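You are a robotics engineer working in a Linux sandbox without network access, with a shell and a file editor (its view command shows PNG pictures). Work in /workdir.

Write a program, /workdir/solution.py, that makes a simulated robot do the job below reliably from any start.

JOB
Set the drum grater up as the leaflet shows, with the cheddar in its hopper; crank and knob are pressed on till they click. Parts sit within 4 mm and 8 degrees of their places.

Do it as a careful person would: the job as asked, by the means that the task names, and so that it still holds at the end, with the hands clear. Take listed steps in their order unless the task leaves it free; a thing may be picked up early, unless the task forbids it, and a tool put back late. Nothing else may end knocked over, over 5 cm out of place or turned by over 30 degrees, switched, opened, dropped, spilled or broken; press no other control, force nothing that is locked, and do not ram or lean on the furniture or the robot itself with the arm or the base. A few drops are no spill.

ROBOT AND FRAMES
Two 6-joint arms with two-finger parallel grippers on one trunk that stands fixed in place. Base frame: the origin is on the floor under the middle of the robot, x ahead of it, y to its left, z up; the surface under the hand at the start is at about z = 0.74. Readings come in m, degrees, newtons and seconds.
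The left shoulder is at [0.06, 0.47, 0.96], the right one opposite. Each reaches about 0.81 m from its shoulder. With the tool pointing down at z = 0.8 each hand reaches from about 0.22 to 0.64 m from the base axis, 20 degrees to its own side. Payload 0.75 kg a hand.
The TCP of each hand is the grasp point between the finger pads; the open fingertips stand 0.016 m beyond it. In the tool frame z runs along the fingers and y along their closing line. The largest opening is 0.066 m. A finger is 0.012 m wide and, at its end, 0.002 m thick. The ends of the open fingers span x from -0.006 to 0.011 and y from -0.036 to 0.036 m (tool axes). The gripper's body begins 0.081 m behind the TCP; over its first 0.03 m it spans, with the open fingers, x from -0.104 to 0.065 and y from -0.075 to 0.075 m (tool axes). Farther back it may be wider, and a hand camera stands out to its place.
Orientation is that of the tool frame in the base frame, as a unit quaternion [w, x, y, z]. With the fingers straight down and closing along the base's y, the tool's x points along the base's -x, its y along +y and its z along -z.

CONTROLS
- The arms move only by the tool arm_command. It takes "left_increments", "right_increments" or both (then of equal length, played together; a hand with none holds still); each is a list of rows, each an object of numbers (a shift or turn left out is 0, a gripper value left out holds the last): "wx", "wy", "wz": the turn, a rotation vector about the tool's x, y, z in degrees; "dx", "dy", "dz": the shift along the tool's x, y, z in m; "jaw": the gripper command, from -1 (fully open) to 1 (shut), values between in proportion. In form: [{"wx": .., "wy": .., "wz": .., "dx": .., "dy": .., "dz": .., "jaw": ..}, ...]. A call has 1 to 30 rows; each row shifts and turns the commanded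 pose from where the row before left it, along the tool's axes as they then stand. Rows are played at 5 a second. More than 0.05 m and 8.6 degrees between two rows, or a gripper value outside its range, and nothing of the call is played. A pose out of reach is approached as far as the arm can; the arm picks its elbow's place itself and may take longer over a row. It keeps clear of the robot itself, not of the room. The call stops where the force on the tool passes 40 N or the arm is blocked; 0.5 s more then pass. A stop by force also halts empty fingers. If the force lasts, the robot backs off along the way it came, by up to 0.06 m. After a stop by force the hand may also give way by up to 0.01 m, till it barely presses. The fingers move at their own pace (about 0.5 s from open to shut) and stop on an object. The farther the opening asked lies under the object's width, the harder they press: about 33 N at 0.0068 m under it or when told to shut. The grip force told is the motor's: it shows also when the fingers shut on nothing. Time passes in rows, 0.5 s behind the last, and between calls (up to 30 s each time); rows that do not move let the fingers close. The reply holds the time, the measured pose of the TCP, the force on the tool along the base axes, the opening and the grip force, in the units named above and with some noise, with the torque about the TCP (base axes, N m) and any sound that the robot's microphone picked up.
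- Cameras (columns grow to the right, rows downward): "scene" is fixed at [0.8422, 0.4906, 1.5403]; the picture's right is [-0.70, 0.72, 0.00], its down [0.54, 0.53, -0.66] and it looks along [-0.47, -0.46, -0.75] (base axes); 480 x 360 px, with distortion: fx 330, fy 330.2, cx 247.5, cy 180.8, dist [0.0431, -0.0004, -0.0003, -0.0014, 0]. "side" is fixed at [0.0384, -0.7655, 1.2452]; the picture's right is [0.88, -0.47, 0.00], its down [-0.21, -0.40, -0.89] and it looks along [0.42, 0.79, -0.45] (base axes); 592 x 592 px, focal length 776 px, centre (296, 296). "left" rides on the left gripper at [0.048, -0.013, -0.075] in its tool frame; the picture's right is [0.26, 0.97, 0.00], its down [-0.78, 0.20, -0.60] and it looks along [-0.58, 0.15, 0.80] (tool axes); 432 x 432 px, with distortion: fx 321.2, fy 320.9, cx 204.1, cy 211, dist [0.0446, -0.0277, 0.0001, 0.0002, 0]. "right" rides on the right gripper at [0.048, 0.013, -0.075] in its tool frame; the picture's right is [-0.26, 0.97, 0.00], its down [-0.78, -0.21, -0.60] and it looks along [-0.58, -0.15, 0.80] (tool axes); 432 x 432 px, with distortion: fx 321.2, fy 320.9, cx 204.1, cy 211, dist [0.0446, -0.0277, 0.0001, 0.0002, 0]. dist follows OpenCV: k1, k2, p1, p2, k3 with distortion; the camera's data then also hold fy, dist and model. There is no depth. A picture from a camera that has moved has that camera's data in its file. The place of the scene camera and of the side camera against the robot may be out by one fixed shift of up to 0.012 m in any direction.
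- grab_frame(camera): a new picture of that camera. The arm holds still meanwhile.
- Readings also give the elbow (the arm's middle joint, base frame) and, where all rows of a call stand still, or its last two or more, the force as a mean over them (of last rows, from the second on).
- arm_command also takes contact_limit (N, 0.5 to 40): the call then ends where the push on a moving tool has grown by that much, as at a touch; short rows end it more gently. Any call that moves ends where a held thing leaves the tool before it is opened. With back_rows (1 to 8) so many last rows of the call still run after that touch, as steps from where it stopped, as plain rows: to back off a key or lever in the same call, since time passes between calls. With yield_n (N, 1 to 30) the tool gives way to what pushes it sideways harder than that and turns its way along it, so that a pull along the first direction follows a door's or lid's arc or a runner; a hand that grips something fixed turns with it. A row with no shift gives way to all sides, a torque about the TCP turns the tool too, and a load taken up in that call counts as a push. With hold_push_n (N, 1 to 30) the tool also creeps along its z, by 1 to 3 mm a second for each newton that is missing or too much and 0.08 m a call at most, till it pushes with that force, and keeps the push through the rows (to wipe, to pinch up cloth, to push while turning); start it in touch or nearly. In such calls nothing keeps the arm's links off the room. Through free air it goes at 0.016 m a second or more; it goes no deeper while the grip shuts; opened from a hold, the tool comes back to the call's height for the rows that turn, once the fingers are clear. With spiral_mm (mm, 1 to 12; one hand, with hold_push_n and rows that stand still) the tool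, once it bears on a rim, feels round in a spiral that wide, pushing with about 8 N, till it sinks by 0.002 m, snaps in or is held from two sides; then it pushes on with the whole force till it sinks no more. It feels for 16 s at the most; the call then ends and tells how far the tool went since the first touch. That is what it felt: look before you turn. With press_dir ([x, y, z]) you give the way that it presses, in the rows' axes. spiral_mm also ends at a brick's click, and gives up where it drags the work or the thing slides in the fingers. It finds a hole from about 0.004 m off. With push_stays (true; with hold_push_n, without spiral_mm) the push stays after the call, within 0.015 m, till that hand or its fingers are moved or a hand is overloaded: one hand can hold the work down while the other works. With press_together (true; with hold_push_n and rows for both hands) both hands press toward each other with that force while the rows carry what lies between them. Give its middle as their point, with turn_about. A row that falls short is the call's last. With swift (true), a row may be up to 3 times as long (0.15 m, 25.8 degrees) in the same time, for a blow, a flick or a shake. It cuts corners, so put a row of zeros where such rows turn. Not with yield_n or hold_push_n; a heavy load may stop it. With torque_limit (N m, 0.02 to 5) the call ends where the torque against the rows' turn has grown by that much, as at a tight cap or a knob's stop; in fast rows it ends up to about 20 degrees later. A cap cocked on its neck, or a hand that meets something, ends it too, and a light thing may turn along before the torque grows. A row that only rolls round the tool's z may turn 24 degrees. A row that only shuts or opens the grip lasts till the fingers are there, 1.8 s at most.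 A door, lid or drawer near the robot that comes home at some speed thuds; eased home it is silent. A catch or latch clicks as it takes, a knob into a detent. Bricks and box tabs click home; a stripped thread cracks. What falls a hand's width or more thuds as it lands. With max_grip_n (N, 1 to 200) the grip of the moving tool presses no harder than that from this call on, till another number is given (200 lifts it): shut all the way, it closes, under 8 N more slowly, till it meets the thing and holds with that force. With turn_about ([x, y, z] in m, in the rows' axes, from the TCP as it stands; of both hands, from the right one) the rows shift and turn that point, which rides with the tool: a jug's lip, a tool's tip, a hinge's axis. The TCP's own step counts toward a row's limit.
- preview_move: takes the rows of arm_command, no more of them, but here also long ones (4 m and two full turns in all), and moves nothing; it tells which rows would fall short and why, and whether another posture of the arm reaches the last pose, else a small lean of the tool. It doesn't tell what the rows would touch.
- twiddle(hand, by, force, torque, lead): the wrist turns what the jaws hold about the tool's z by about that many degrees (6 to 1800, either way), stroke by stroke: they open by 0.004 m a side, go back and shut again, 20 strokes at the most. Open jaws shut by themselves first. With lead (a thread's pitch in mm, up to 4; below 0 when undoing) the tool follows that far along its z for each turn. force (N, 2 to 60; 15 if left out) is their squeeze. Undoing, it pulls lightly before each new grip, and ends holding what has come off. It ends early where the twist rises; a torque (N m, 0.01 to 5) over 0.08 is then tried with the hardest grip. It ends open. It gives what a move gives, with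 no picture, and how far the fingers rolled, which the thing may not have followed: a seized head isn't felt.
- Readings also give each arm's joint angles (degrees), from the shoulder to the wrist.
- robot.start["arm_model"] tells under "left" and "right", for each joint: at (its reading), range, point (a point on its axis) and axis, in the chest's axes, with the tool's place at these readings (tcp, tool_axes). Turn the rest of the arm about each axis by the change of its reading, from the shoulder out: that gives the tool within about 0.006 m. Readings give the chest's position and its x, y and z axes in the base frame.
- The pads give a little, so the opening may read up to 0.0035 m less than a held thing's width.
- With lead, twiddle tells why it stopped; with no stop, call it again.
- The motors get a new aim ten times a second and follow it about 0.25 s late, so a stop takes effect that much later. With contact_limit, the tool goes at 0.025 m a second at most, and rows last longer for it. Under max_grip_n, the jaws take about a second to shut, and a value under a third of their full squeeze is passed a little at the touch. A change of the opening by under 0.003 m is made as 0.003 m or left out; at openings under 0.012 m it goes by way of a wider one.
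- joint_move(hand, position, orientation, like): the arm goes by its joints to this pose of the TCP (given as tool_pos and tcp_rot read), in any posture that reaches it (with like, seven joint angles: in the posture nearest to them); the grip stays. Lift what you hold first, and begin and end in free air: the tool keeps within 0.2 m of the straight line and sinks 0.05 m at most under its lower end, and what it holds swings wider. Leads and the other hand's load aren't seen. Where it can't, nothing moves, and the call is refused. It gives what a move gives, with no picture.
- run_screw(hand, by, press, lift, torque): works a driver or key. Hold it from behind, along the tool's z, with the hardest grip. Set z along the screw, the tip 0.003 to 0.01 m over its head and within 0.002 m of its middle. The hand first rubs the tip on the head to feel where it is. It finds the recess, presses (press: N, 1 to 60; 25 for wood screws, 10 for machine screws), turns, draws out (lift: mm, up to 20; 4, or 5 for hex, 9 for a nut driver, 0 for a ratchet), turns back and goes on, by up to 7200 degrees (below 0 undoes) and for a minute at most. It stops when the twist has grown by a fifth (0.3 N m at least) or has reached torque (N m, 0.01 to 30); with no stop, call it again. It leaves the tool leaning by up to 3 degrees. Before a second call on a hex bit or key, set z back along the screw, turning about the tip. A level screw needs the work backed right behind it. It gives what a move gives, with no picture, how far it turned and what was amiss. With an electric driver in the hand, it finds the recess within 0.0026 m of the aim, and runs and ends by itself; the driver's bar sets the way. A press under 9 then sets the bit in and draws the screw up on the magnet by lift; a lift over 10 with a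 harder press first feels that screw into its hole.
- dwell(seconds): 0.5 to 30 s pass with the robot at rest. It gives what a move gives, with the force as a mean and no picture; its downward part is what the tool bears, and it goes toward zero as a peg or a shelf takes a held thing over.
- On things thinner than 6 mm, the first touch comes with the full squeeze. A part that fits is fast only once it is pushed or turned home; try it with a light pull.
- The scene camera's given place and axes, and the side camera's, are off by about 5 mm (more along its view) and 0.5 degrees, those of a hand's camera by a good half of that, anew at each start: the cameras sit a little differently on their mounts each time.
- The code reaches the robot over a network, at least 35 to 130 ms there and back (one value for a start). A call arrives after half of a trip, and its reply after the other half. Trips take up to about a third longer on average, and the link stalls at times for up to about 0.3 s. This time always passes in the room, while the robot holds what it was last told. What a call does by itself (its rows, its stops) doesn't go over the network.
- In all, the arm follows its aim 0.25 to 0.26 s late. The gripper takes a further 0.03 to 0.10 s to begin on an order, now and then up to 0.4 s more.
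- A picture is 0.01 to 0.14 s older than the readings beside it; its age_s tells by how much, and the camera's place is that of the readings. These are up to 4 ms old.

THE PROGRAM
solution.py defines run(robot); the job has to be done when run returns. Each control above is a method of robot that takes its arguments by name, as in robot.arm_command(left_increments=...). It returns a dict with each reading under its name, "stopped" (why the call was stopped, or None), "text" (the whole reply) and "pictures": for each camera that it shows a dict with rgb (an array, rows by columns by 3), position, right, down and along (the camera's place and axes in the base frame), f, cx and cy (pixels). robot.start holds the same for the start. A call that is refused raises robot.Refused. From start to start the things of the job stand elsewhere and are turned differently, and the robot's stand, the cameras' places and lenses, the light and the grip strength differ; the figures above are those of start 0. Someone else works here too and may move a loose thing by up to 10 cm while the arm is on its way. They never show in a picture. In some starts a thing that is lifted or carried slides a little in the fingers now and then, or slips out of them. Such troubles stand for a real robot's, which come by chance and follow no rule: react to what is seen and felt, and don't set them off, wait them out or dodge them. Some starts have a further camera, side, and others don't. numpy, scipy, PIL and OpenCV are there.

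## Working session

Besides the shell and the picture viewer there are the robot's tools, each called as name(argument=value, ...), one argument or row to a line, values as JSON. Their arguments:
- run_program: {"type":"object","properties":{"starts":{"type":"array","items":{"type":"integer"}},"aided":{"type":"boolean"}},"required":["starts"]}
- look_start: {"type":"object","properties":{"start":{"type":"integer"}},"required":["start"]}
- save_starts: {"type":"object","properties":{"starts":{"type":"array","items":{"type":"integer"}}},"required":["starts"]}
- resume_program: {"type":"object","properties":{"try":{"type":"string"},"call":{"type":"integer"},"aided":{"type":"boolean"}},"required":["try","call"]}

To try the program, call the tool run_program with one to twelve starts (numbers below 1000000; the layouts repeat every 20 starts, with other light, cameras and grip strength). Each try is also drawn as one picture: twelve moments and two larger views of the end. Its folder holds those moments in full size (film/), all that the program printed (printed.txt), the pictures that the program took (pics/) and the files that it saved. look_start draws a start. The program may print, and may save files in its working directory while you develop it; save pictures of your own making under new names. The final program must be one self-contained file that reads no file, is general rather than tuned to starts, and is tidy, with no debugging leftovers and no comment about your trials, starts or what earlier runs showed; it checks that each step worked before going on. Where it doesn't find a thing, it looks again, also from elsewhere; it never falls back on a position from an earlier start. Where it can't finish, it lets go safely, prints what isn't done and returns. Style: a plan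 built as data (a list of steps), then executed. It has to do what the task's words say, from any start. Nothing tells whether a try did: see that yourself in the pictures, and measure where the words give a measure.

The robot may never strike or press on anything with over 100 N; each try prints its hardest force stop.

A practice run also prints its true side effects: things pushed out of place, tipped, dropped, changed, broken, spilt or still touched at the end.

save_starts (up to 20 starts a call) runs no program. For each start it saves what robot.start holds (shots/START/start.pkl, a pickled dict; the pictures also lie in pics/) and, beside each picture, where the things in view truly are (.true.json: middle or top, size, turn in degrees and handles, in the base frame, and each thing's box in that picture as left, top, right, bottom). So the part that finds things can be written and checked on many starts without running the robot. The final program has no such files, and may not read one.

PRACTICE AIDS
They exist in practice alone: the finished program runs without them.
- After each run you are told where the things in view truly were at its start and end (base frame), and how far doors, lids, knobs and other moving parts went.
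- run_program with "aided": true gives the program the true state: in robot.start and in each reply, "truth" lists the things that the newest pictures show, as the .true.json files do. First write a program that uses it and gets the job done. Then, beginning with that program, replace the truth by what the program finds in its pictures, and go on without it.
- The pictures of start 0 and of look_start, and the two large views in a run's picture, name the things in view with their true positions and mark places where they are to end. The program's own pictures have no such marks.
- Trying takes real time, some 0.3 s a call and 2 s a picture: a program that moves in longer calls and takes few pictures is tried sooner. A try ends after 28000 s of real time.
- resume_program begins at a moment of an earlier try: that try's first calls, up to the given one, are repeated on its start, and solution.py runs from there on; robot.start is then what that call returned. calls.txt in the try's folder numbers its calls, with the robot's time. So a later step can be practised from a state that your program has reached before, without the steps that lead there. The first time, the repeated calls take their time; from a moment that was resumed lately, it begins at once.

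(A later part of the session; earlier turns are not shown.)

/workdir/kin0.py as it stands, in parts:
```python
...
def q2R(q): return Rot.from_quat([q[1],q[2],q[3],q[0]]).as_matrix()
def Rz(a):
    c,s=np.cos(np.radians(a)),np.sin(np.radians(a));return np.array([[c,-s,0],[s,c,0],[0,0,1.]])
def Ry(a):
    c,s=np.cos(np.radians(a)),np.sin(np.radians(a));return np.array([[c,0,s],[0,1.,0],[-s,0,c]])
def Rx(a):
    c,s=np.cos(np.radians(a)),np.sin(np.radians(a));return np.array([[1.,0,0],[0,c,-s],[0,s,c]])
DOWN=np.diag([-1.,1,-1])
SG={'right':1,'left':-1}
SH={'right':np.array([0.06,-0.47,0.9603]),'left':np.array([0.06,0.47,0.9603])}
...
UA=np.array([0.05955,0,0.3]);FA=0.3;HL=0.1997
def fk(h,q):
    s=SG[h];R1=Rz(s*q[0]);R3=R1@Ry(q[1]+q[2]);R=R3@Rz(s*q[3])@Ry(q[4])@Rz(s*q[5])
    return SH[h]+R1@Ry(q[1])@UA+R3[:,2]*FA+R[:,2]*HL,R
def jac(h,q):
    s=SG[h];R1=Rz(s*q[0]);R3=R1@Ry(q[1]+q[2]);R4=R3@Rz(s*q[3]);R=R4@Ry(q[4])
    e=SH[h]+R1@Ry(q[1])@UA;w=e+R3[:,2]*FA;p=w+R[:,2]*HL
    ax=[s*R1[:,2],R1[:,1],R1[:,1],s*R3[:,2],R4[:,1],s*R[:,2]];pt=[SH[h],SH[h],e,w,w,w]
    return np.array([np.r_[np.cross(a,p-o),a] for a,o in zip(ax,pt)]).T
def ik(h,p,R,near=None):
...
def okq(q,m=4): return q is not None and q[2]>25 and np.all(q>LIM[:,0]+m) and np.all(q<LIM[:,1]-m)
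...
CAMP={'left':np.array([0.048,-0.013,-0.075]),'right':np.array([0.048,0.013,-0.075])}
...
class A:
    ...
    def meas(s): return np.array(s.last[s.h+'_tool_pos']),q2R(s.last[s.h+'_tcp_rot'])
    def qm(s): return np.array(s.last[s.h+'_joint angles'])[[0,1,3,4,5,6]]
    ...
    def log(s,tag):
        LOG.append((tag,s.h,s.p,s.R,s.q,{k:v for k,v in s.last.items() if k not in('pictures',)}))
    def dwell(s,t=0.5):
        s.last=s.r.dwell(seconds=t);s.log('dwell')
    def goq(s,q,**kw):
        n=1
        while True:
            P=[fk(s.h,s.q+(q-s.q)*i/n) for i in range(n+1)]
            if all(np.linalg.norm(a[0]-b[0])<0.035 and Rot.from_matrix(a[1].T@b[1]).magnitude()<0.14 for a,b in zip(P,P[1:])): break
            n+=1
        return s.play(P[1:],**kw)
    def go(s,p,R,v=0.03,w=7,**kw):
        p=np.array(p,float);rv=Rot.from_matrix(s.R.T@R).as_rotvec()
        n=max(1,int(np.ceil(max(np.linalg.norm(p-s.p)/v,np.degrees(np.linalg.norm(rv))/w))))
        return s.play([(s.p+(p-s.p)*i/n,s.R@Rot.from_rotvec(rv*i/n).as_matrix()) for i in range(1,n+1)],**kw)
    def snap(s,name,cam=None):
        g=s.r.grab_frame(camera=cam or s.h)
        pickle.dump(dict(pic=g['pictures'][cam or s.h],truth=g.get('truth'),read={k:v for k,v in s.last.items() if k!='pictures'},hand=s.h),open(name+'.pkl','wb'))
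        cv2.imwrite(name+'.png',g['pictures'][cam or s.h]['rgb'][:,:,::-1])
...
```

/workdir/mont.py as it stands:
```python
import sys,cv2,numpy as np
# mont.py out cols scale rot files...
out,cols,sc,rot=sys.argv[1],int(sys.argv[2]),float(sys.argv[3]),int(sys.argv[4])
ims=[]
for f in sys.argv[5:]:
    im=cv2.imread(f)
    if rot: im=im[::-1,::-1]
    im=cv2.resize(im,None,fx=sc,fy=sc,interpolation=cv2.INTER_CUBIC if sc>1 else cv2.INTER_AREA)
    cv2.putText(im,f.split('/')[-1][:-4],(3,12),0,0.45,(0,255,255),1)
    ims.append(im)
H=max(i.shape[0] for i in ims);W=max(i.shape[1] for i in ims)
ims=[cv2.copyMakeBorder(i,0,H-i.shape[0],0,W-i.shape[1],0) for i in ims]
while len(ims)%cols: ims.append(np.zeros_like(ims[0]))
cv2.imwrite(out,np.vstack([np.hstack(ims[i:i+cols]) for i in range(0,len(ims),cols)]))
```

run_program(
  starts=[9,15],
  aided=true,
)

```text
start 9: the program ran to its end; ended at 625 s after 372 calls; force stops 0; side effects: grater barrel is still touched; picture: runs/005_start9/film.png
truly, at the start (base frame, m): grater base middle [0.462, -0.04, 0.757], turned -92.0 degrees; grater post middle [0.432, -0.202, 0.791], turned -82.0 degrees; grater barrel middle [0.483, 0.23, 0.798], turned 82.0 degrees; grating drum middle [0.356, 0.272, 0.779], turned 89.0 degrees; grater hopper middle [0.495, -0.325, 0.778], turned -19.0 degrees; cheddar block middle [0.395, -0.352, 0.773], turned -22.0 degrees; grater pusher middle [0.454, -0.403, 0.782], turned -92.0 degrees; small blue bowl middle [0.358, 0.14, 0.775], turned 74.0 degrees; grater crank middle [0.341, -0.217, 0.764], turned -2.0 degrees; grater knob middle [0.325, -0.298, 0.764], turned -2.0 degrees; prep board middle [0.391, -0.309, 0.746], turned -92.0 degrees; prep board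 middle [0.414, 0.224, 0.75], turned -91.0 degrees; grater leaflet middle [0.666, -0.033, 0.873], turned -86.0 degrees
truly, at the end (base frame, m): grater base middle [0.462, -0.04, 0.757], turned -92.0 degrees; grater post middle [0.432, -0.202, 0.791], turned -82.0 degrees; grater barrel middle [0.464, 0.282, 0.798], turned 87.0 degrees; grating drum middle [0.356, 0.272, 0.779], turned 89.0 degrees; grater hopper middle [0.495, -0.325, 0.778], turned -19.0 degrees; cheddar block middle [0.395, -0.352, 0.773], turned -22.0 degrees; grater pusher middle [0.454, -0.403, 0.782], turned -92.0 degrees; small blue bowl middle [0.357, 0.141, 0.775], turned 75.0 degrees; grater crank middle [0.341, -0.217, 0.764], turned -2.0 degrees; grater knob middle [0.325, -0.298, 0.764], turned -2.0 degrees; prep board middle [0.413, 0.224, 0.75], turned -91.0 degrees; prep board middle [0.391, -0.309, 0.746], turned -92.0 degrees; grater leaflet middle [0.666, -0.033, 0.873], turned -86.0 degrees

start 15: the program crashed; ended at 44 s after 30 calls; force stops 0; side effects: none; picture: runs/005_start15/film.png
truly, at the start (base frame, m): grater base middle [0.492, 0.047, 0.757], turned -74.0 degrees; grater post middle [0.433, -0.193, 0.791], turned -165.0 degrees; grater barrel middle [0.38, 0.258, 0.798], turned 102.0 degrees; grating drum middle [0.394, 0.38, 0.779], turned 82.0 degrees; grater hopper middle [0.523, -0.297, 0.778], turned 165.0 degrees; cheddar block middle [0.428, -0.26, 0.773], turned -178.0 degrees; grater pusher middle [0.448, -0.321, 0.782], turned 93.0 degrees; small blue bowl middle [0.567, 0.441, 0.775], turned 171.0 degrees; grater crank middle [0.371, -0.145, 0.764], turned 5.0 degrees; grater knob middle [0.365, -0.227, 0.764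], turned 5.0 degrees; prep board middle [0.432, -0.23, 0.746], turned -85.0 degrees; prep board middle [0.445, 0.325, 0.75], turned -98.0 degrees; grater leaflet middle [0.725, 0.108, 0.873], turned -87.0 degrees
truly, at the end (base frame, m): grater base middle [0.492, 0.047, 0.757], turned -74.0 degrees; grater post middle [0.433, -0.193, 0.791], turned -165.0 degrees; grater barrel middle [0.38, 0.258, 0.798], turned 102.0 degrees; grating drum middle [0.394, 0.38, 0.779], turned 82.0 degrees; grater hopper middle [0.523, -0.297, 0.778], turned 165.0 degrees; cheddar block middle [0.428, -0.26, 0.773], turned -178.0 degrees; grater pusher middle [0.448, -0.321, 0.782], turned 93.0 degrees; small blue bowl middle [0.567, 0.441, 0.775], turned 171.0 degrees; grater crank middle [0.371, -0.145, 0.764], turned 5.0 degrees; grater knob middle [0.365, -0.227, 0.764], turned 5.0 degrees; prep board middle [0.432, -0.23, 0.746], turned -85.0 degrees; prep board middle [0.445, 0.325, 0.75], turned -98.0 degrees; grater leaflet middle [0.725, 0.108, 0.873], turned -87.0 degrees
.2 -0.3 -0.8 -0.3  0.9  0.1] F [-1.6, -2.4, 5.5] [-0.28, 0.26, -0.07] None
table err [1.6 2.9 6.5] pos [321.6 -27.1 757.5] dq [ 0.1 -0.4 -0.7 -0.3  0.7  0.1] F [1.9, 3.6, 5.0] [-0.3, 0.29, -0.07] None
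table err [1.6 2.9 9.8] pos [321.6 -27.1 756.8] dq [ 0.1 -0.8 -0.6 -0.3  1.1  0.1] F [-3.8, -6.3, 10.2] [-0.35, 0.38, -0.04] None
table err [ 1.6  2.9 13.7] pos [321.6 -27.1 756.7] dq [ 0.1 -1.3 -0.6 -0.3  1.5  0.1] F [-5.4, -9.2, 15.8] [-0.45, 0.44, -0.04] None
table err [ 1.7  3.  17.6] pos [321.7 -27.  756.6] dq [ 0.1 -1.7 -0.5 -0.3  1.9 -0.1] F [-6.0, -9.9, 21.5] [-0.66, 0.52, 0.04] None
table err [ 1.8  3.1 21.6] pos [321.8 -26.9 756.6] dq [ 0.1 -2.2 -0.5 -0.3  2.3 -0.1] F [-8.3, -13.1, 27.5] [-0.74, 0.61, 0.08] None
dwell err [ 1.8  3.1 21.6] pos [321.8 -26.9 756.6] dq [ 0.1 -2.2 -0.5 -0.3  2.3 -0.2] F [-8.8, -14.4, 28.3] [-0.36, 0.42, 0.1] None
up err [ -2.4  -4.9 -18.7] pos [317.6 -34.9 781.3] dq [ 0.1  2.2 -0.3 -0.3  0.2 -0.1] F [-1.2, -1.9, -7.4] [0.37, -0.15, -0.02] None
STOP stopped in row 8 (right hand): the force on the tool changed by as much as was asked; the commanded pose now lies on the row's line, as far along as the tool got
limit err [ 1.7  2.4 47.3] pos [321.7 -27.6 777.3] dq [ 0.1 -5.1 -0.4 -0.3  5.2 -0. ] F [1.7, 3.1, -3.2] [0.33, -0.25, 0.03] stopped in row 8 (right hand): the force on the tool changed by as much as was asked; the commanded pose now lies on the row's line, as far along as the tool got
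 the tool's z of: [110.0, -230.0]
chest position: [0.0001, 0.0001, 0.9599]
chest axes: [[1.0, 0.0, 0.0], [0.0, 1.0, 0.0], [0.0, 0.0, 1.0]]
stopped in row 8 (right hand): the force on the tool changed by as much as was asked; the commanded pose now lies on the row's line, as far along as the tool got
up err [ 0.  -1.4 35.6] pos [320.  -31.4 865.6] dq [ 0.1 -2.3 -3.1 -0.3  6.5 -0. ] F [0.1, -0.5, -7.8] [0.26, -0.25, 0.03] None
Traceback (most recent call last):
  File "solution.py", line 116, in run
    p=s+B@[0.04,0,0];p[2]=0.86;R.goq(ik('right',p,Rt));p[2]=0.78;R.go(p,Rt);show(R,'atbase')
                               ~~~~~^^^^^^^^^^^^^^^^^^
  File "solution.py", line 63, in goq
    P=[fk(s.h,s.q+(q-s.q)*i/n) for i in range(n+1)]
                   ~^~~~
TypeError: unsupported operand type(s) for -: 'NoneType' and 'float'
```

```bash
cd /workdir; cut -c1-420 runs/005_start15/printed.txt
```

```text
{'stopped': None, 'text': 'right hand would fall short: row 2 (row 2: the arm is stretched; short by 0.424 m and 0.0 degrees; no clear posture reaches the last pose from here)', 'right hand would fall short': 'row 2 (row 2: the arm is stretched; short by 0.424 m and 0.0 degrees; no clear posture reaches the last pose from here)', 'truth': [{'name': 'grater base', 'centre': [0.492, 0.047, 0.757], 'size': [0.18, 0.112,
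 err [1.2 3.6 8.2] pos [321.2 -26.4 783.2] dq [ 0.2 -0.5 -1.  -0.3  1.1  0.1] F [1.0, 2.6, 4.5] [-0.33, 0.26, -0.05] None
table err [1.2 3.6 7.2] pos [321.2 -26.4 778.2] dq [ 0.2 -0.4 -1.  -0.3  1.   0.1] F [1.3, 0.7, 4.9] [-0.28, 0.29, -0.03] None
table err [1.4 3.6 7.2] pos [321.4 -26.4 774.2] dq [ 0.2 -0.4 -0.9 -0.3  0.8  0.1] F [1.9, 3.4, 5.2] [-0.32, 0.28, -0.05] None
table err [1.1 3.3 6.9] pos [321.1 -26.7 769.9] dq [ 0.2 -0.5 -0.8 -0.3  0.9  0.1] F [2.1, 4.2, 5.3] [-0.32, 0.27, -0.05] None
table err [0.9 2.8 6. ] pos [320.9 -27.2 765. ] dq [ 0.2 -0.3 -0.8 -0.3  0.9  0.1] F [-1.0, -0.7, 5.9] [-0.3, 0.29, -0.08] None
table err [1.  2.5 5.5] pos [321.  -27.5 760.5] dq [ 0.2 -0.3 -0.8 -0.3  0.9  0.1] F [-1.6, -2.4, 5.5] [-0.28, 0.26, -0.07] None
table err [1.6 2.9 6.5] pos [321.6 -27.1 757.5] dq [ 0.1 -0.4 -0.7 -0.3  0.7  0.1] F [1.9, 3.6, 5.0] [-0.3, 0.29, -0.07] None
table err [1.6 2.9 9.8] pos [321.6 -27.1 756.8] dq [ 0.1 -0.8 -0.6 -0.3  1.1  0.1] F [-3.8, -6.3, 10.2] [-0.35, 0.38, -0.04] None
table err [ 1.6  2.9 13.7] pos [321.6 -27.1 756.7] dq [ 0.1 -1.3 -0.6 -0.3  1.5  0.1] F [-5.4, -9.2, 15.8] [-0.45, 0.44, -0.04] None
table err [ 1.7  3.  17.6] pos [321.7 -27.  756.6] dq [ 0.1 -1.7 -0.5 -0.3  1.9 -0.1] F [-6.0, -9.9, 21.5] [-0.66, 0.52, 0.04] None
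table err [ 1.8  3.1 21.6] pos [321.8 -26.9 756.6] dq [ 0.1 -2.2 -0.5 -0.3  2.3 -0.1] F [-8.3, -13.1, 27.5] [-0.74, 0.61, 0.08] None
dwell err [ 1.8  3.1 21.6] pos [321.8 -26.9 756.6] dq [ 0.1 -2.2 -0.5 -0.3  2.3 -0.2] F [-8.8, -14.4, 28.3] [-0.36, 0.42, 0.1] None
up err [ -2.4  -4.9 -18.7] pos [317.6 -34.9 781.3] dq [ 0.1  2.2 -0.3 -0.3  0.2 -0.1] F [-1.2, -1.9, -7.4] [0.37, -0.15, -0.02] None
STOP stopped in row 8 (right hand): the force on the tool changed by as much as was asked; the commanded pose now lies on the row's line, as far along as the tool got
limit err [ 1.7  2.4 47.3] pos [321.7 -27.6 777.3] dq [ 0.1 -5.1 -0.4 -0.3  5.2 -0. ] F [1.7, 3.1, -3.2] [0.33, -0.25, 0.03] stopped in row 8 (right hand): the force on the tool changed by as much as was asked; the commanded pose now lies on the row's line, as far along as the tool got
 the tool's z of: [110.0, -230.0]
chest position: [0.0001, 0.0001, 0.9599]
chest axes: [[1.0, 0.0, 0.0], [0.0, 1.0, 0.0], [0.0, 0.0, 1.0]]
stopped in row 8 (right hand): the force on the tool changed by as much as was asked; the commanded pose now lies on the row's line, as far along as the tool got
up err [ 0.  -1.4 35.6] pos [320.  -31.4 865.6] dq [ 0.1 -2.3 -3.1 -0.3  6.5 -0. ] F [0.1, -0.5, -7.8] [0.26, -0.25, 0.03] None
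Traceback (most recent call last):
  File "solution.py", line 116, in run
    p=s+B@[0.04,0,0];p[2]=0.86;R.goq(ik('right',p,Rt));p[2]=0.78;R.go(p,Rt);show(R,'atbase')
                               ~~~~~^^^^^^^^^^^^^^^^^^
  File "solution.py", line 63, in goq
    P=[fk(s.h,s.q+(q-s.q)*i/n) for i in range(n+1)]
                   ~^~~~
TypeError: unsupported operand type(s) for -: 'NoneType' and 'float'
```

```bash
cd /workdir; cat > t8.py <<'E'
from kin0 import *
np.set_printoptions(suppress=True,linewidth=200,precision=2)
L=pickle.load(open('runs/005_start9/log.pkl','rb'))
def qfine(h,r):
    q=np.array(r[h+'_joint angles'])[[0,1,3,4,5,6]];p,R=fk(h,q)
    e=np.r_[np.array(r[h+'_tool_pos'])-p-(np.array(r['chest position'])-[0,0,0.9603]),Rot.from_matrix(q2R(r[h+'_tcp_rot'])@R.T).as_rotvec()]
    w=1/np.r_[[1e-4]*3,[8e-4]*3];J=jac(h,q)*w[:,None]*np.pi/180
    return q+np.linalg.solve(J.T@J+np.eye(6)/0.04**2,J.T@(e*w))
def tor(h,q):
    J=jac(h,q);p,R=fk(h,q);w=p-R[:,2]*0.2;e=SH[h]+Rz(SG[h]*q[0])@Ry(q[1])@UA
    t=lambda x:-(J[:3].T+np.cross(J[3:].T,x-p))[:,2]
    return t(w+R[:,2]*0.1),t(w),t(e),t(w+R[:,2]*0.1-R[:,0]*0.1)
img=np.full((900,1500,3),255,np.uint8);cols=[(0,0,0),(0,0,255),(0,160,0),(255,0,0),(200,0,200),(0,160,200)]
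B=[i for i,l in enumerate(L) if l[0]=='begin']
for k,b in enumerate(B):
    E=np.array([qfine(l[1],l[5])-l[4] for l in L[b-3:b+33]]);ox,oy=(k%2)*750+20,(k//2)*450+280
    for g in(-1,0,1,2): cv2.line(img,(ox,oy-g*120),(ox+720,oy-g*120),(200,200,200))
    for j in range(6): cv2.polylines(img,[np.c_[ox+np.arange(len(E))*20,oy-E[:,j]*120].astype(np.int32)],False,cols[j],1,cv2.LINE_AA)
cv2.imwrite('v/a.png',cv2.resize(img,None,fx=.8,fy=.8,interpolation=cv2.INTER_AREA))
for h in('right','left'):
    X=[]
    for i in range(B[-1]+36,len(L)):
        if L[i][0]=='dwell' and L[i][1]==h:
            q=qfine(h,L[i][5]);X.append((q-L[i][4],np.sign(L[i][4]-L[i-2][4]),*tor(h,q)))
    X=np.array(X)
    for j in range(6):
        e,s,t1,t2,t3,t4=X[:,:,j].T;f=[1+0*e]+([t1] if j in(1,2,3,4) else [])+([t2] if j in(1,2) else [])+([t3] if j==1 else [])+([t4-t1] if j>2 else [])
        Am=np.array(f+[s*x for x in f]).T;c=np.linalg.lstsq(Am,e,rcond=None)[0];print(h,j,c[:len(f)],c[len(f):],np.std(e-Am@c).round(3))
E
python3 t8.py; python3 mont.py v/b.png 3 1.2 1 runs/005_start15/g?.png; python3 -c "
import cv2,numpy as np
cv2.imwrite('v/b.png',np.clip((cv2.imread('v/b.png')/255.)**0.55*330,0,255).astype(np.uint8))"
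cat kin0.py > solution.py; cat >> solution.py <<'E'
def run(robot):
    np.set_printoptions(suppress=True,precision=1,linewidth=200)
    T={t['name']:t for t in robot.start['truth']}
    L=A(robot,'left');R=A(robot,'right');ar={'left':L,'right':R}
    for h,a in ar.items(): a.goq(ik(h,np.array([0.3,-SG[h]*0.4,1.02]),DOWN))
    def show(a,t=''):
        r=a.last;print(t,'err',(a.meas()[0]-a.p)*1000,'pos',a.meas()[0]*1000,'dq',a.qm()-a.q,'F',r[a.h+'_wrist_force'],r['stopped'])
    b=T['grater base'];B=Rz(b['yaw']);s=np.array(b['centre'])+B@[0.04,0,0];Rt=B@Rz(180)@Ry(-35)@DOWN
    p=s+B@[0.04,0,0];p[2]=0.9;R.goq(ik('right',p,Rt),jaw=1);p[2]=0.767;R.go(p,Rt);show(R,'atbase')
    for i in range(12):
        R.go(R.p-B[:,0]*0.005,R.R);show(R,'base')
        if R.last['stopped']:break
    R.go(R.p+B[:,0]*0.03,R.R);R.go(R.p+[0,0,0.1],R.R)
E
```

```text
right 0 [-0.07] [-0.13] 0.219
right 1 [-1.19  0.74  3.97 -0.89] [-0.16 -1.67 -0.78  1.03] 0.244
right 2 [ 0.3   0.61 -2.36] [-0.14 -1.74  1.37] 0.436
right 3 [-0.39  0.43 -1.62] [-0.06  1.09  1.54] 0.489
right 4 [0.19 4.19 0.75] [-0.2   0.34  0.02] 0.304
right 5 [-0.01 -0.55] [-0.21 -1.2 ] 0.456
left 0 [-1.19] [-0.16] 4.163
left 1 [ 10.38 -68.26  33.62  61.88] [-1.63  3.96 -3.05 -2.78] 7.884
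left 2 [  1.88 -21.27  17.69] [-2.3  10.71 -4.55] 2.946
left 3 [   7.61 -329.32   26.94] [ 0.13 29.57  6.56] 38.395
left 4 [   1.86 -111.28  -11.06] [-0.64  3.12 -1.76] 10.069
left 5 [ -5.64 -90.29] [-0.18  7.77] 24.985
```

View /workdir/v/a.png

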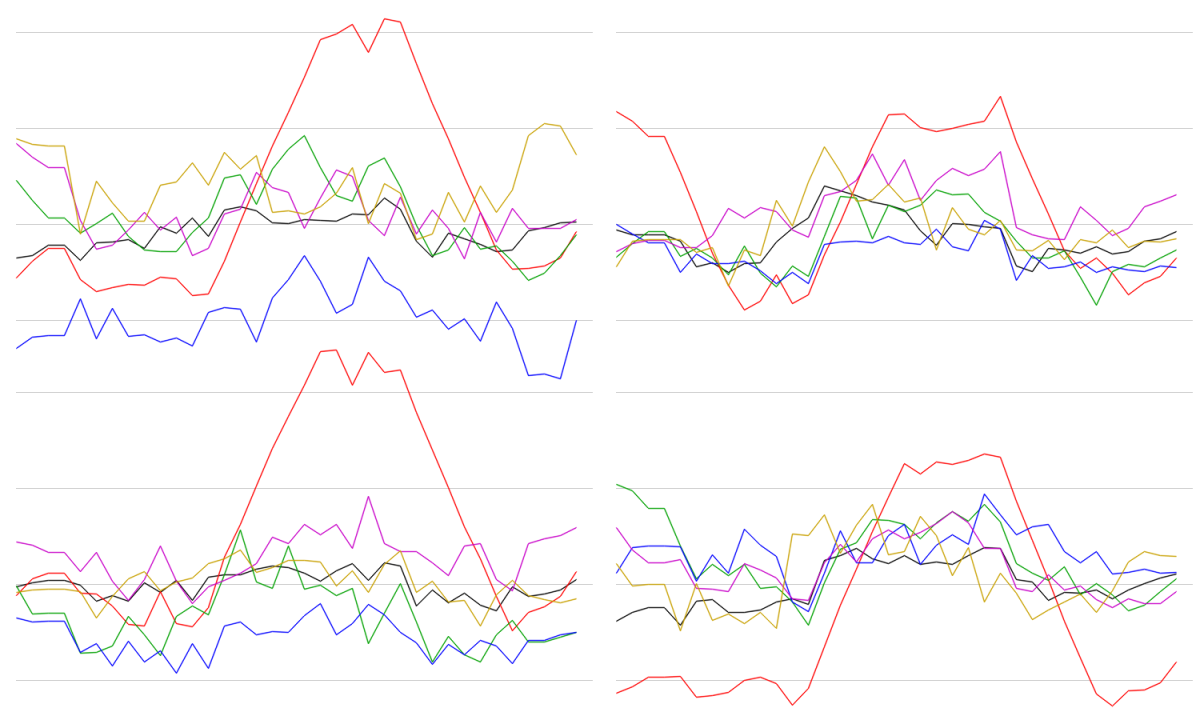

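View /workdir/v/b.png

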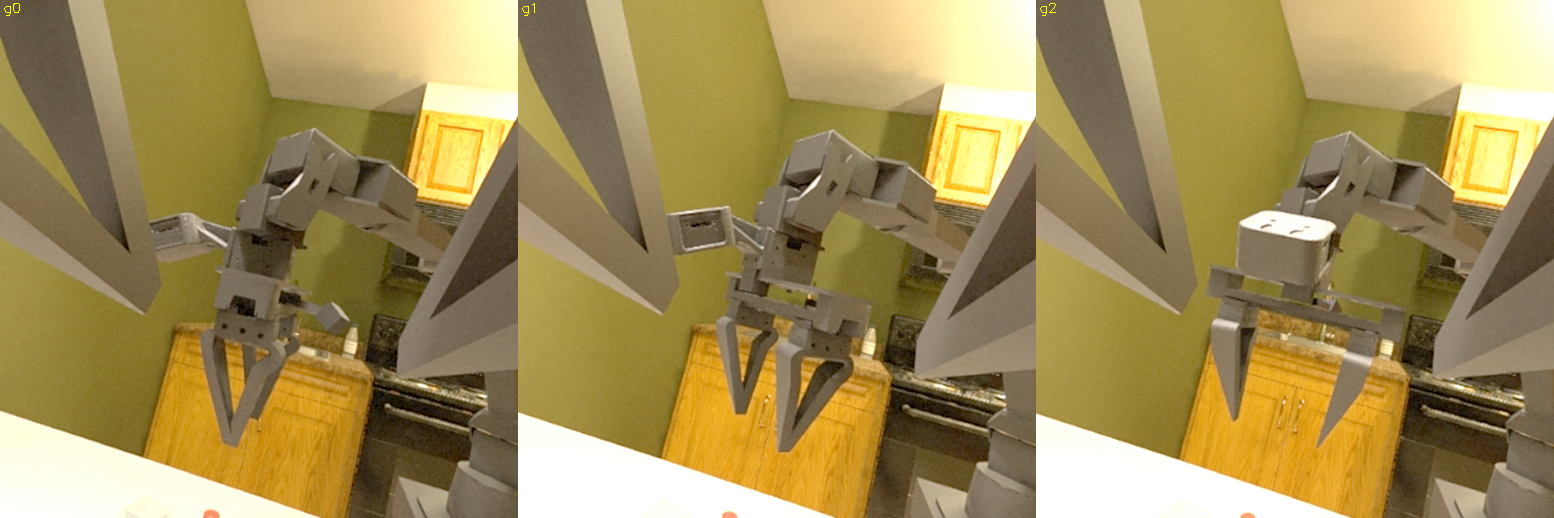

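run_program(
  starts=[3],
  aided=true,
)

```text
start 3: the program ran to its end; ended at 21 s after 18 calls; force stops 0; side effects: none; picture: runs/006_start3/film.png
truly, at the start (base frame, m): grater base middle [0.533, -0.054, 0.757], turned -91.0 degrees; grater post middle [0.423, -0.448, 0.791], turned 127.0 degrees; grater barrel middle [0.421, 0.112, 0.798], turned -48.0 degrees; grating drum middle [0.411, 0.248, 0.779], turned 90.0 degrees; grater hopper middle [0.554, -0.422, 0.778], turned -117.0 degrees; cheddar block middle [0.363, -0.374, 0.773], turned 132.0 degrees; grater pusher middle [0.462, -0.348, 0.782], turned -72.0 degrees; small blue bowl middle [0.539, 0.24, 0.775], turned 175.0 degrees; grater crank middle [0.42, -0.226, 0.764], turned -5.0 degrees; grater knob middle [0.401, -0.306, 0.764], turned -5.0 degrees; prep board middle [0.466, -0.32, 0.746], turned -95.0 degrees; prep board middle [0.469, 0.2, 0.75], turned -90.0 degrees; grater leaflet middle [0.718, -0.015, 0.873], turned -87.0 degrees
truly, at the end (base frame, m): grater base middle [0.532, -0.029, 0.757], turned -88.0 degrees; grater post middle [0.423, -0.448, 0.791], turned 127.0 degrees; grater barrel middle [0.421, 0.112, 0.798], turned -48.0 degrees; grating drum middle [0.411, 0.248, 0.779], turned 90.0 degrees; grater hopper middle [0.554, -0.422, 0.778], turned -117.0 degrees; cheddar block middle [0.363, -0.374, 0.773], turned 132.0 degrees; grater pusher middle [0.462, -0.348, 0.782], turned -72.0 degrees; small blue bowl middle [0.539, 0.24, 0.775], turned 175.0 degrees; grater crank middle [0.42, -0.226, 0.764], turned -5.0 degrees; grater knob middle [0.401, -0.306, 0.764], turned -5.0 degrees; grater leaflet middle [0.718, -0.015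, 0.873], turned -87.0 degrees; prep board middle [0.466, -0.32, 0.746], turned -95.0 degrees; prep board middle [0.469, 0.2, 0.75], turned -90.0 degrees
atbase err [ 2.9 -2.6  6.7] pos [ 534.5 -136.6  773.7] dq [-0.4 -0.8  0.  -0.7  0.4 -0.1] F [3.2, 1.9, 4.9] None
base err [ 3.6 -6.8  6.8] pos [ 535.3 -135.8  773.8] dq [-0.7 -1.1  0.7 -0.2  0.3 -0.5] F [-16.7, -10.3, 10.2] None
base err [ 4.7 -7.   6.9] pos [ 536.5 -131.   773.9] dq [-0.8 -1.   0.4 -0.5  0.2 -0.1] F [-15.6, -8.7, 7.2] None
base err [  5.9 -10.    7. ] pos [ 537.8 -129.   774. ] dq [-1.1 -1.1  0.6 -0.6  0.2 -0.3] F [-17.8, -12.9, 9.3] None
base err [ 10.  -14.8   7.1] pos [ 542.  -128.8  774.1] dq [-1.6 -1.2  0.5 -1.   0.1 -0.2] F [-17.9, -17.8, 11.9] None
base err [ 15.2 -19.7   7.3] pos [ 547.2 -128.7  774.3] dq [-2.1 -1.   0.1 -1.5  0.1  0.1] F [-18.8, -20.9, 11.7] None
base err [ 17.4 -24.3   7.2] pos [ 549.5 -128.3  774.2] dq [-2.5 -1.1  0.2 -1.8  0.2  0.2] F [-18.9, -24.3, 12.2] None
base err [ 18.5 -25.3   7. ] pos [ 550.7 -124.3  774. ] dq [-2.7 -1.1  0.3 -1.7  0.1  0.1] F [-18.8, -25.6, 15.2] None
base err [ 19.7 -27.2   7.2] pos [ 552.  -121.2  774.2] dq [-3.  -1.1  0.3 -1.6  0.2  0. ] F [-17.0, -24.3, 12.2] None
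base err [ 17.  -21.8   7.3] pos [ 549.4 -110.8  774.3] dq [-2.3 -1.   0.3 -1.6  0.1  0. ] F [-17.3, -23.8, 11.7] None
base err [ 20.1 -25.4   7.4] pos [ 552.6 -109.4  774.4] dq [-2.8 -1.1  0.1 -1.8  0.1  0. ] F [-18.5, -24.4, 11.1] None
base err [ 21.9 -26.8   7.4] pos [ 554.5 -105.8  774.4] dq [-2.9 -1.1  0.2 -1.7  0.1  0.1] F [-15.3, -23.8, 8.6] None
base err [ 22.5 -27.6   7.5] pos [ 555.2 -101.6  774.5] dq [-3.  -1.1  0.2 -1.8  0.1  0. ] F [-14.8, -20.0, 7.3] None
```

```bash
cd /workdir
cat kin0.py > solution.py; cat >> solution.py <<'E'
def lookpose(h,eye,tgt):
    d=np.array(tgt)-eye;yaw=np.degrees(np.arctan2(d[1],d[0]));t=np.degrees(np.arctan2(np.hypot(d[0],d[1]),-d[2]))
    R=Rz(yaw)@Ry(25-t)@DOWN@Rx(-8*SG[h]);return np.array(eye)-R@CAMP[h],R
def run(robot):
    np.set_printoptions(suppress=True,precision=1,linewidth=200)
    T={t['name']:t for t in robot.start['truth']}
    pickle.dump(robot.start,open('start.pk','wb'))
    L=A(robot,'left');R=A(robot,'right');ar={'left':L,'right':R}
    home=lambda h:ik(h,np.array([0.28,-SG[h]*0.5,1.05]),DOWN)
    L.goq(home('left'))
    for h in('right','left'):
        a=ar[h];m=lambda p:[p[0],p[1] if h=='right' else -p[1]+0.06,p[2]]
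        for i,(e,t) in enumerate([((0.22,-0.12,1.15),(0.46,-0.04,.76)),((0.42,-0.28,1.15),(0.48,-0.02,.76)),((0.56,-0.33,1.1),(0.40,-0.2,.76)),((0.45,-0.54,1.15),(0.47,-0.3,.76)),((0.22,-0.33,1.17),(0.46,-0.31,.76))]):
            q=ik(h,*lookpose(h,m(e),m(t)))
            if not okq(q): print('no',h,i,q);continue
            a.goq(q);a.dwell();a.snap(f's{h[0]}{i}')
        a.goq(home(h))
    def show(a,t=''):
        r=a.last;print(t,'pos',a.meas()[0]*1000,'dq',a.qm()-a.q,'F',r[a.h+'_wrist_force'],r[a.h+'_finger_gap'],r[a.h+'_grasp_force'],r['stopped'])
    b=T['grater base']
    if b['yaw']==2:
        B=Rz(b['yaw']);s=np.array(b['centre'])+B@[0.04,0,0];Rt=B@Rz(90)@Ry(-30)@DOWN
        p=s.copy();p[2]=0.9;R.goq(ik('right',p,Rt));p[2]=0.764;R.go(p,Rt);show(R,'at');R.go(p,Rt,jaw=1);show(R,'grip')
        for i in range(5): R.go(R.p+[0,0,0.014],Rt);show(R,'lift')
        R.snap('lift','side');R.snap('lift2')
        R.go([0.36,-0.02,R.p[2]],Rz(-90)@Rt,v=0.015,w=4);show(R,'turn');R.snap('turn','side')
        R.go([0.36,-0.02,0.764],R.R,v=0.008);R.go(R.p,R.R,jaw=-1);R.go(R.p+[0,0,0.15],R.R)
E
```

```text
(no output)
```

run_program(
  starts=[0],
  aided=true,
)

```text
start 0: the program ran to its end; ended at 64 s after 48 calls; force stops 2, the hardest at 43 N; side effects: none; picture: runs/007_start0/film.png
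truly, at the start (base frame, m): grater base middle [0.431, 0.005, 0.757], turned 2.0 degrees; grater post middle [0.423, -0.15, 0.791], turned -3.0 degrees; grater barrel middle [0.423, 0.248, 0.798], turned 9.0 degrees; grating drum middle [0.339, 0.355, 0.779], turned 83.0 degrees; grater hopper middle [0.469, -0.297, 0.778], turned -128.0 degrees; cheddar block middle [0.344, -0.359, 0.773], turned -72.0 degrees; grater pusher middle [0.402, -0.36, 0.782], turned -72.0 degrees; small blue bowl middle [0.507, 0.361, 0.775], turned 145.0 degrees; grater crank middle [0.333, -0.182, 0.764], turned 6.0 degrees; grater knob middle [0.329, -0.264, 0.764], turned 6.0 degrees; prep board middle [0.396, -0.265, 0.746], turned -84.0 degrees; prep board middle [0.391, 0.3, 0.75], turned -97.0 degrees; grater leaflet middle [0.667, 0.063, 0.873], turned -85.0 degrees
truly, at the end (base frame, m): grater base middle [0.422, -0.005, 0.757], turned 1.0 degrees; grater post middle [0.423, -0.15, 0.791], turned -3.0 degrees; grater barrel middle [0.423, 0.248, 0.798], turned 9.0 degrees; grating drum middle [0.339, 0.355, 0.779], turned 83.0 degrees; grater hopper middle [0.469, -0.297, 0.778], turned -128.0 degrees; cheddar block middle [0.344, -0.359, 0.773], turned -72.0 degrees; grater pusher middle [0.402, -0.36, 0.782], turned -72.0 degrees; small blue bowl middle [0.507, 0.361, 0.775], turned 145.0 degrees; grater crank middle [0.333, -0.182, 0.764], turned 6.0 degrees; grater knob middle [0.329, -0.264, 0.764], turned 6.0 degrees; grater leaflet middle [0.667, 0.063, 0.873], turned -85.0 degrees; prep board middle [0.396, -0.265, 0.746], turned -84.0 degrees; prep board middle [0.391, 0.3, 0.75], turned -97.0 degrees
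at pos [473.1   5.  773.7] dq [-0.2 -1.4  0.7 -0.5 -0.   0.1] F [-0.6, -2.1, 10.1] 0.066 0.0 None
grip pos [471.3   6.1 773.2] dq [ 0.  -1.3  0.6 -0.4  0.2  0.3] F [-16.4, -15.6, 11.7] 0.0432 32.8 None
lift pos [471.1   6.  773.3] dq [ 0.1  0.3  0.3 -0.3 -0.8 -0.2] F [-3.0, -2.4, -1.8] 0.0432 32.8 None
lift pos [469.4   3.5 773.6] dq [ 0.1  1.6  0.1 -0.6 -0.9 -0.1] F [3.5, 4.6, -8.8] 0.0432 32.4 None
lift pos [466.9   0.3 773.9] dq [ 0.   2.8  0.3 -0.8 -0.7 -0. ] F [9.7, 9.1, -12.6] 0.0432 32.9 None
lift pos [464.5  -2.9 774.4] dq [ 0.   3.8  0.6 -1.  -0.8  0. ] F [17.0, 16.3, -18.2] 0.0432 32.6 None
lift pos [461.4  -6.4 774.9] dq [-0.1  5.   0.8 -0.8 -0.6 -0.1] F [11.1, 11.1, -25.0] 0.0432 32.7 None
STOP stopped in row 2 (right hand): the force on the tool passed its limit at 40 N (the readings are from after the stop); the commanded pose is now the measured one
turn pos [460.3  -8.9 775.7] dq [ -23.4   18.4  -25.5   61.3    3.3 -144.8] F [-18.9, -15.6, 0.2] 0.0429 31.9 stopped in row 2 (right hand): the force on the tool passed its limit at 40 N (the readings are from after the stop); the commanded pose is now the measured one
STOP stopped in row 8 (right hand): the force on the tool passed its limit at 43 N (the readings are from after the stop); the commanded pose is now the measured one
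```

```bash
cd /workdir; P=runs/007_start0; python3 mont.py v/a.png 5 0.8 1 $P/s[rl]?.png; python3 mont.py v/b.png 2 0.7 0 $P/lift.png $P/turn.png
```

```text
(no output)
```

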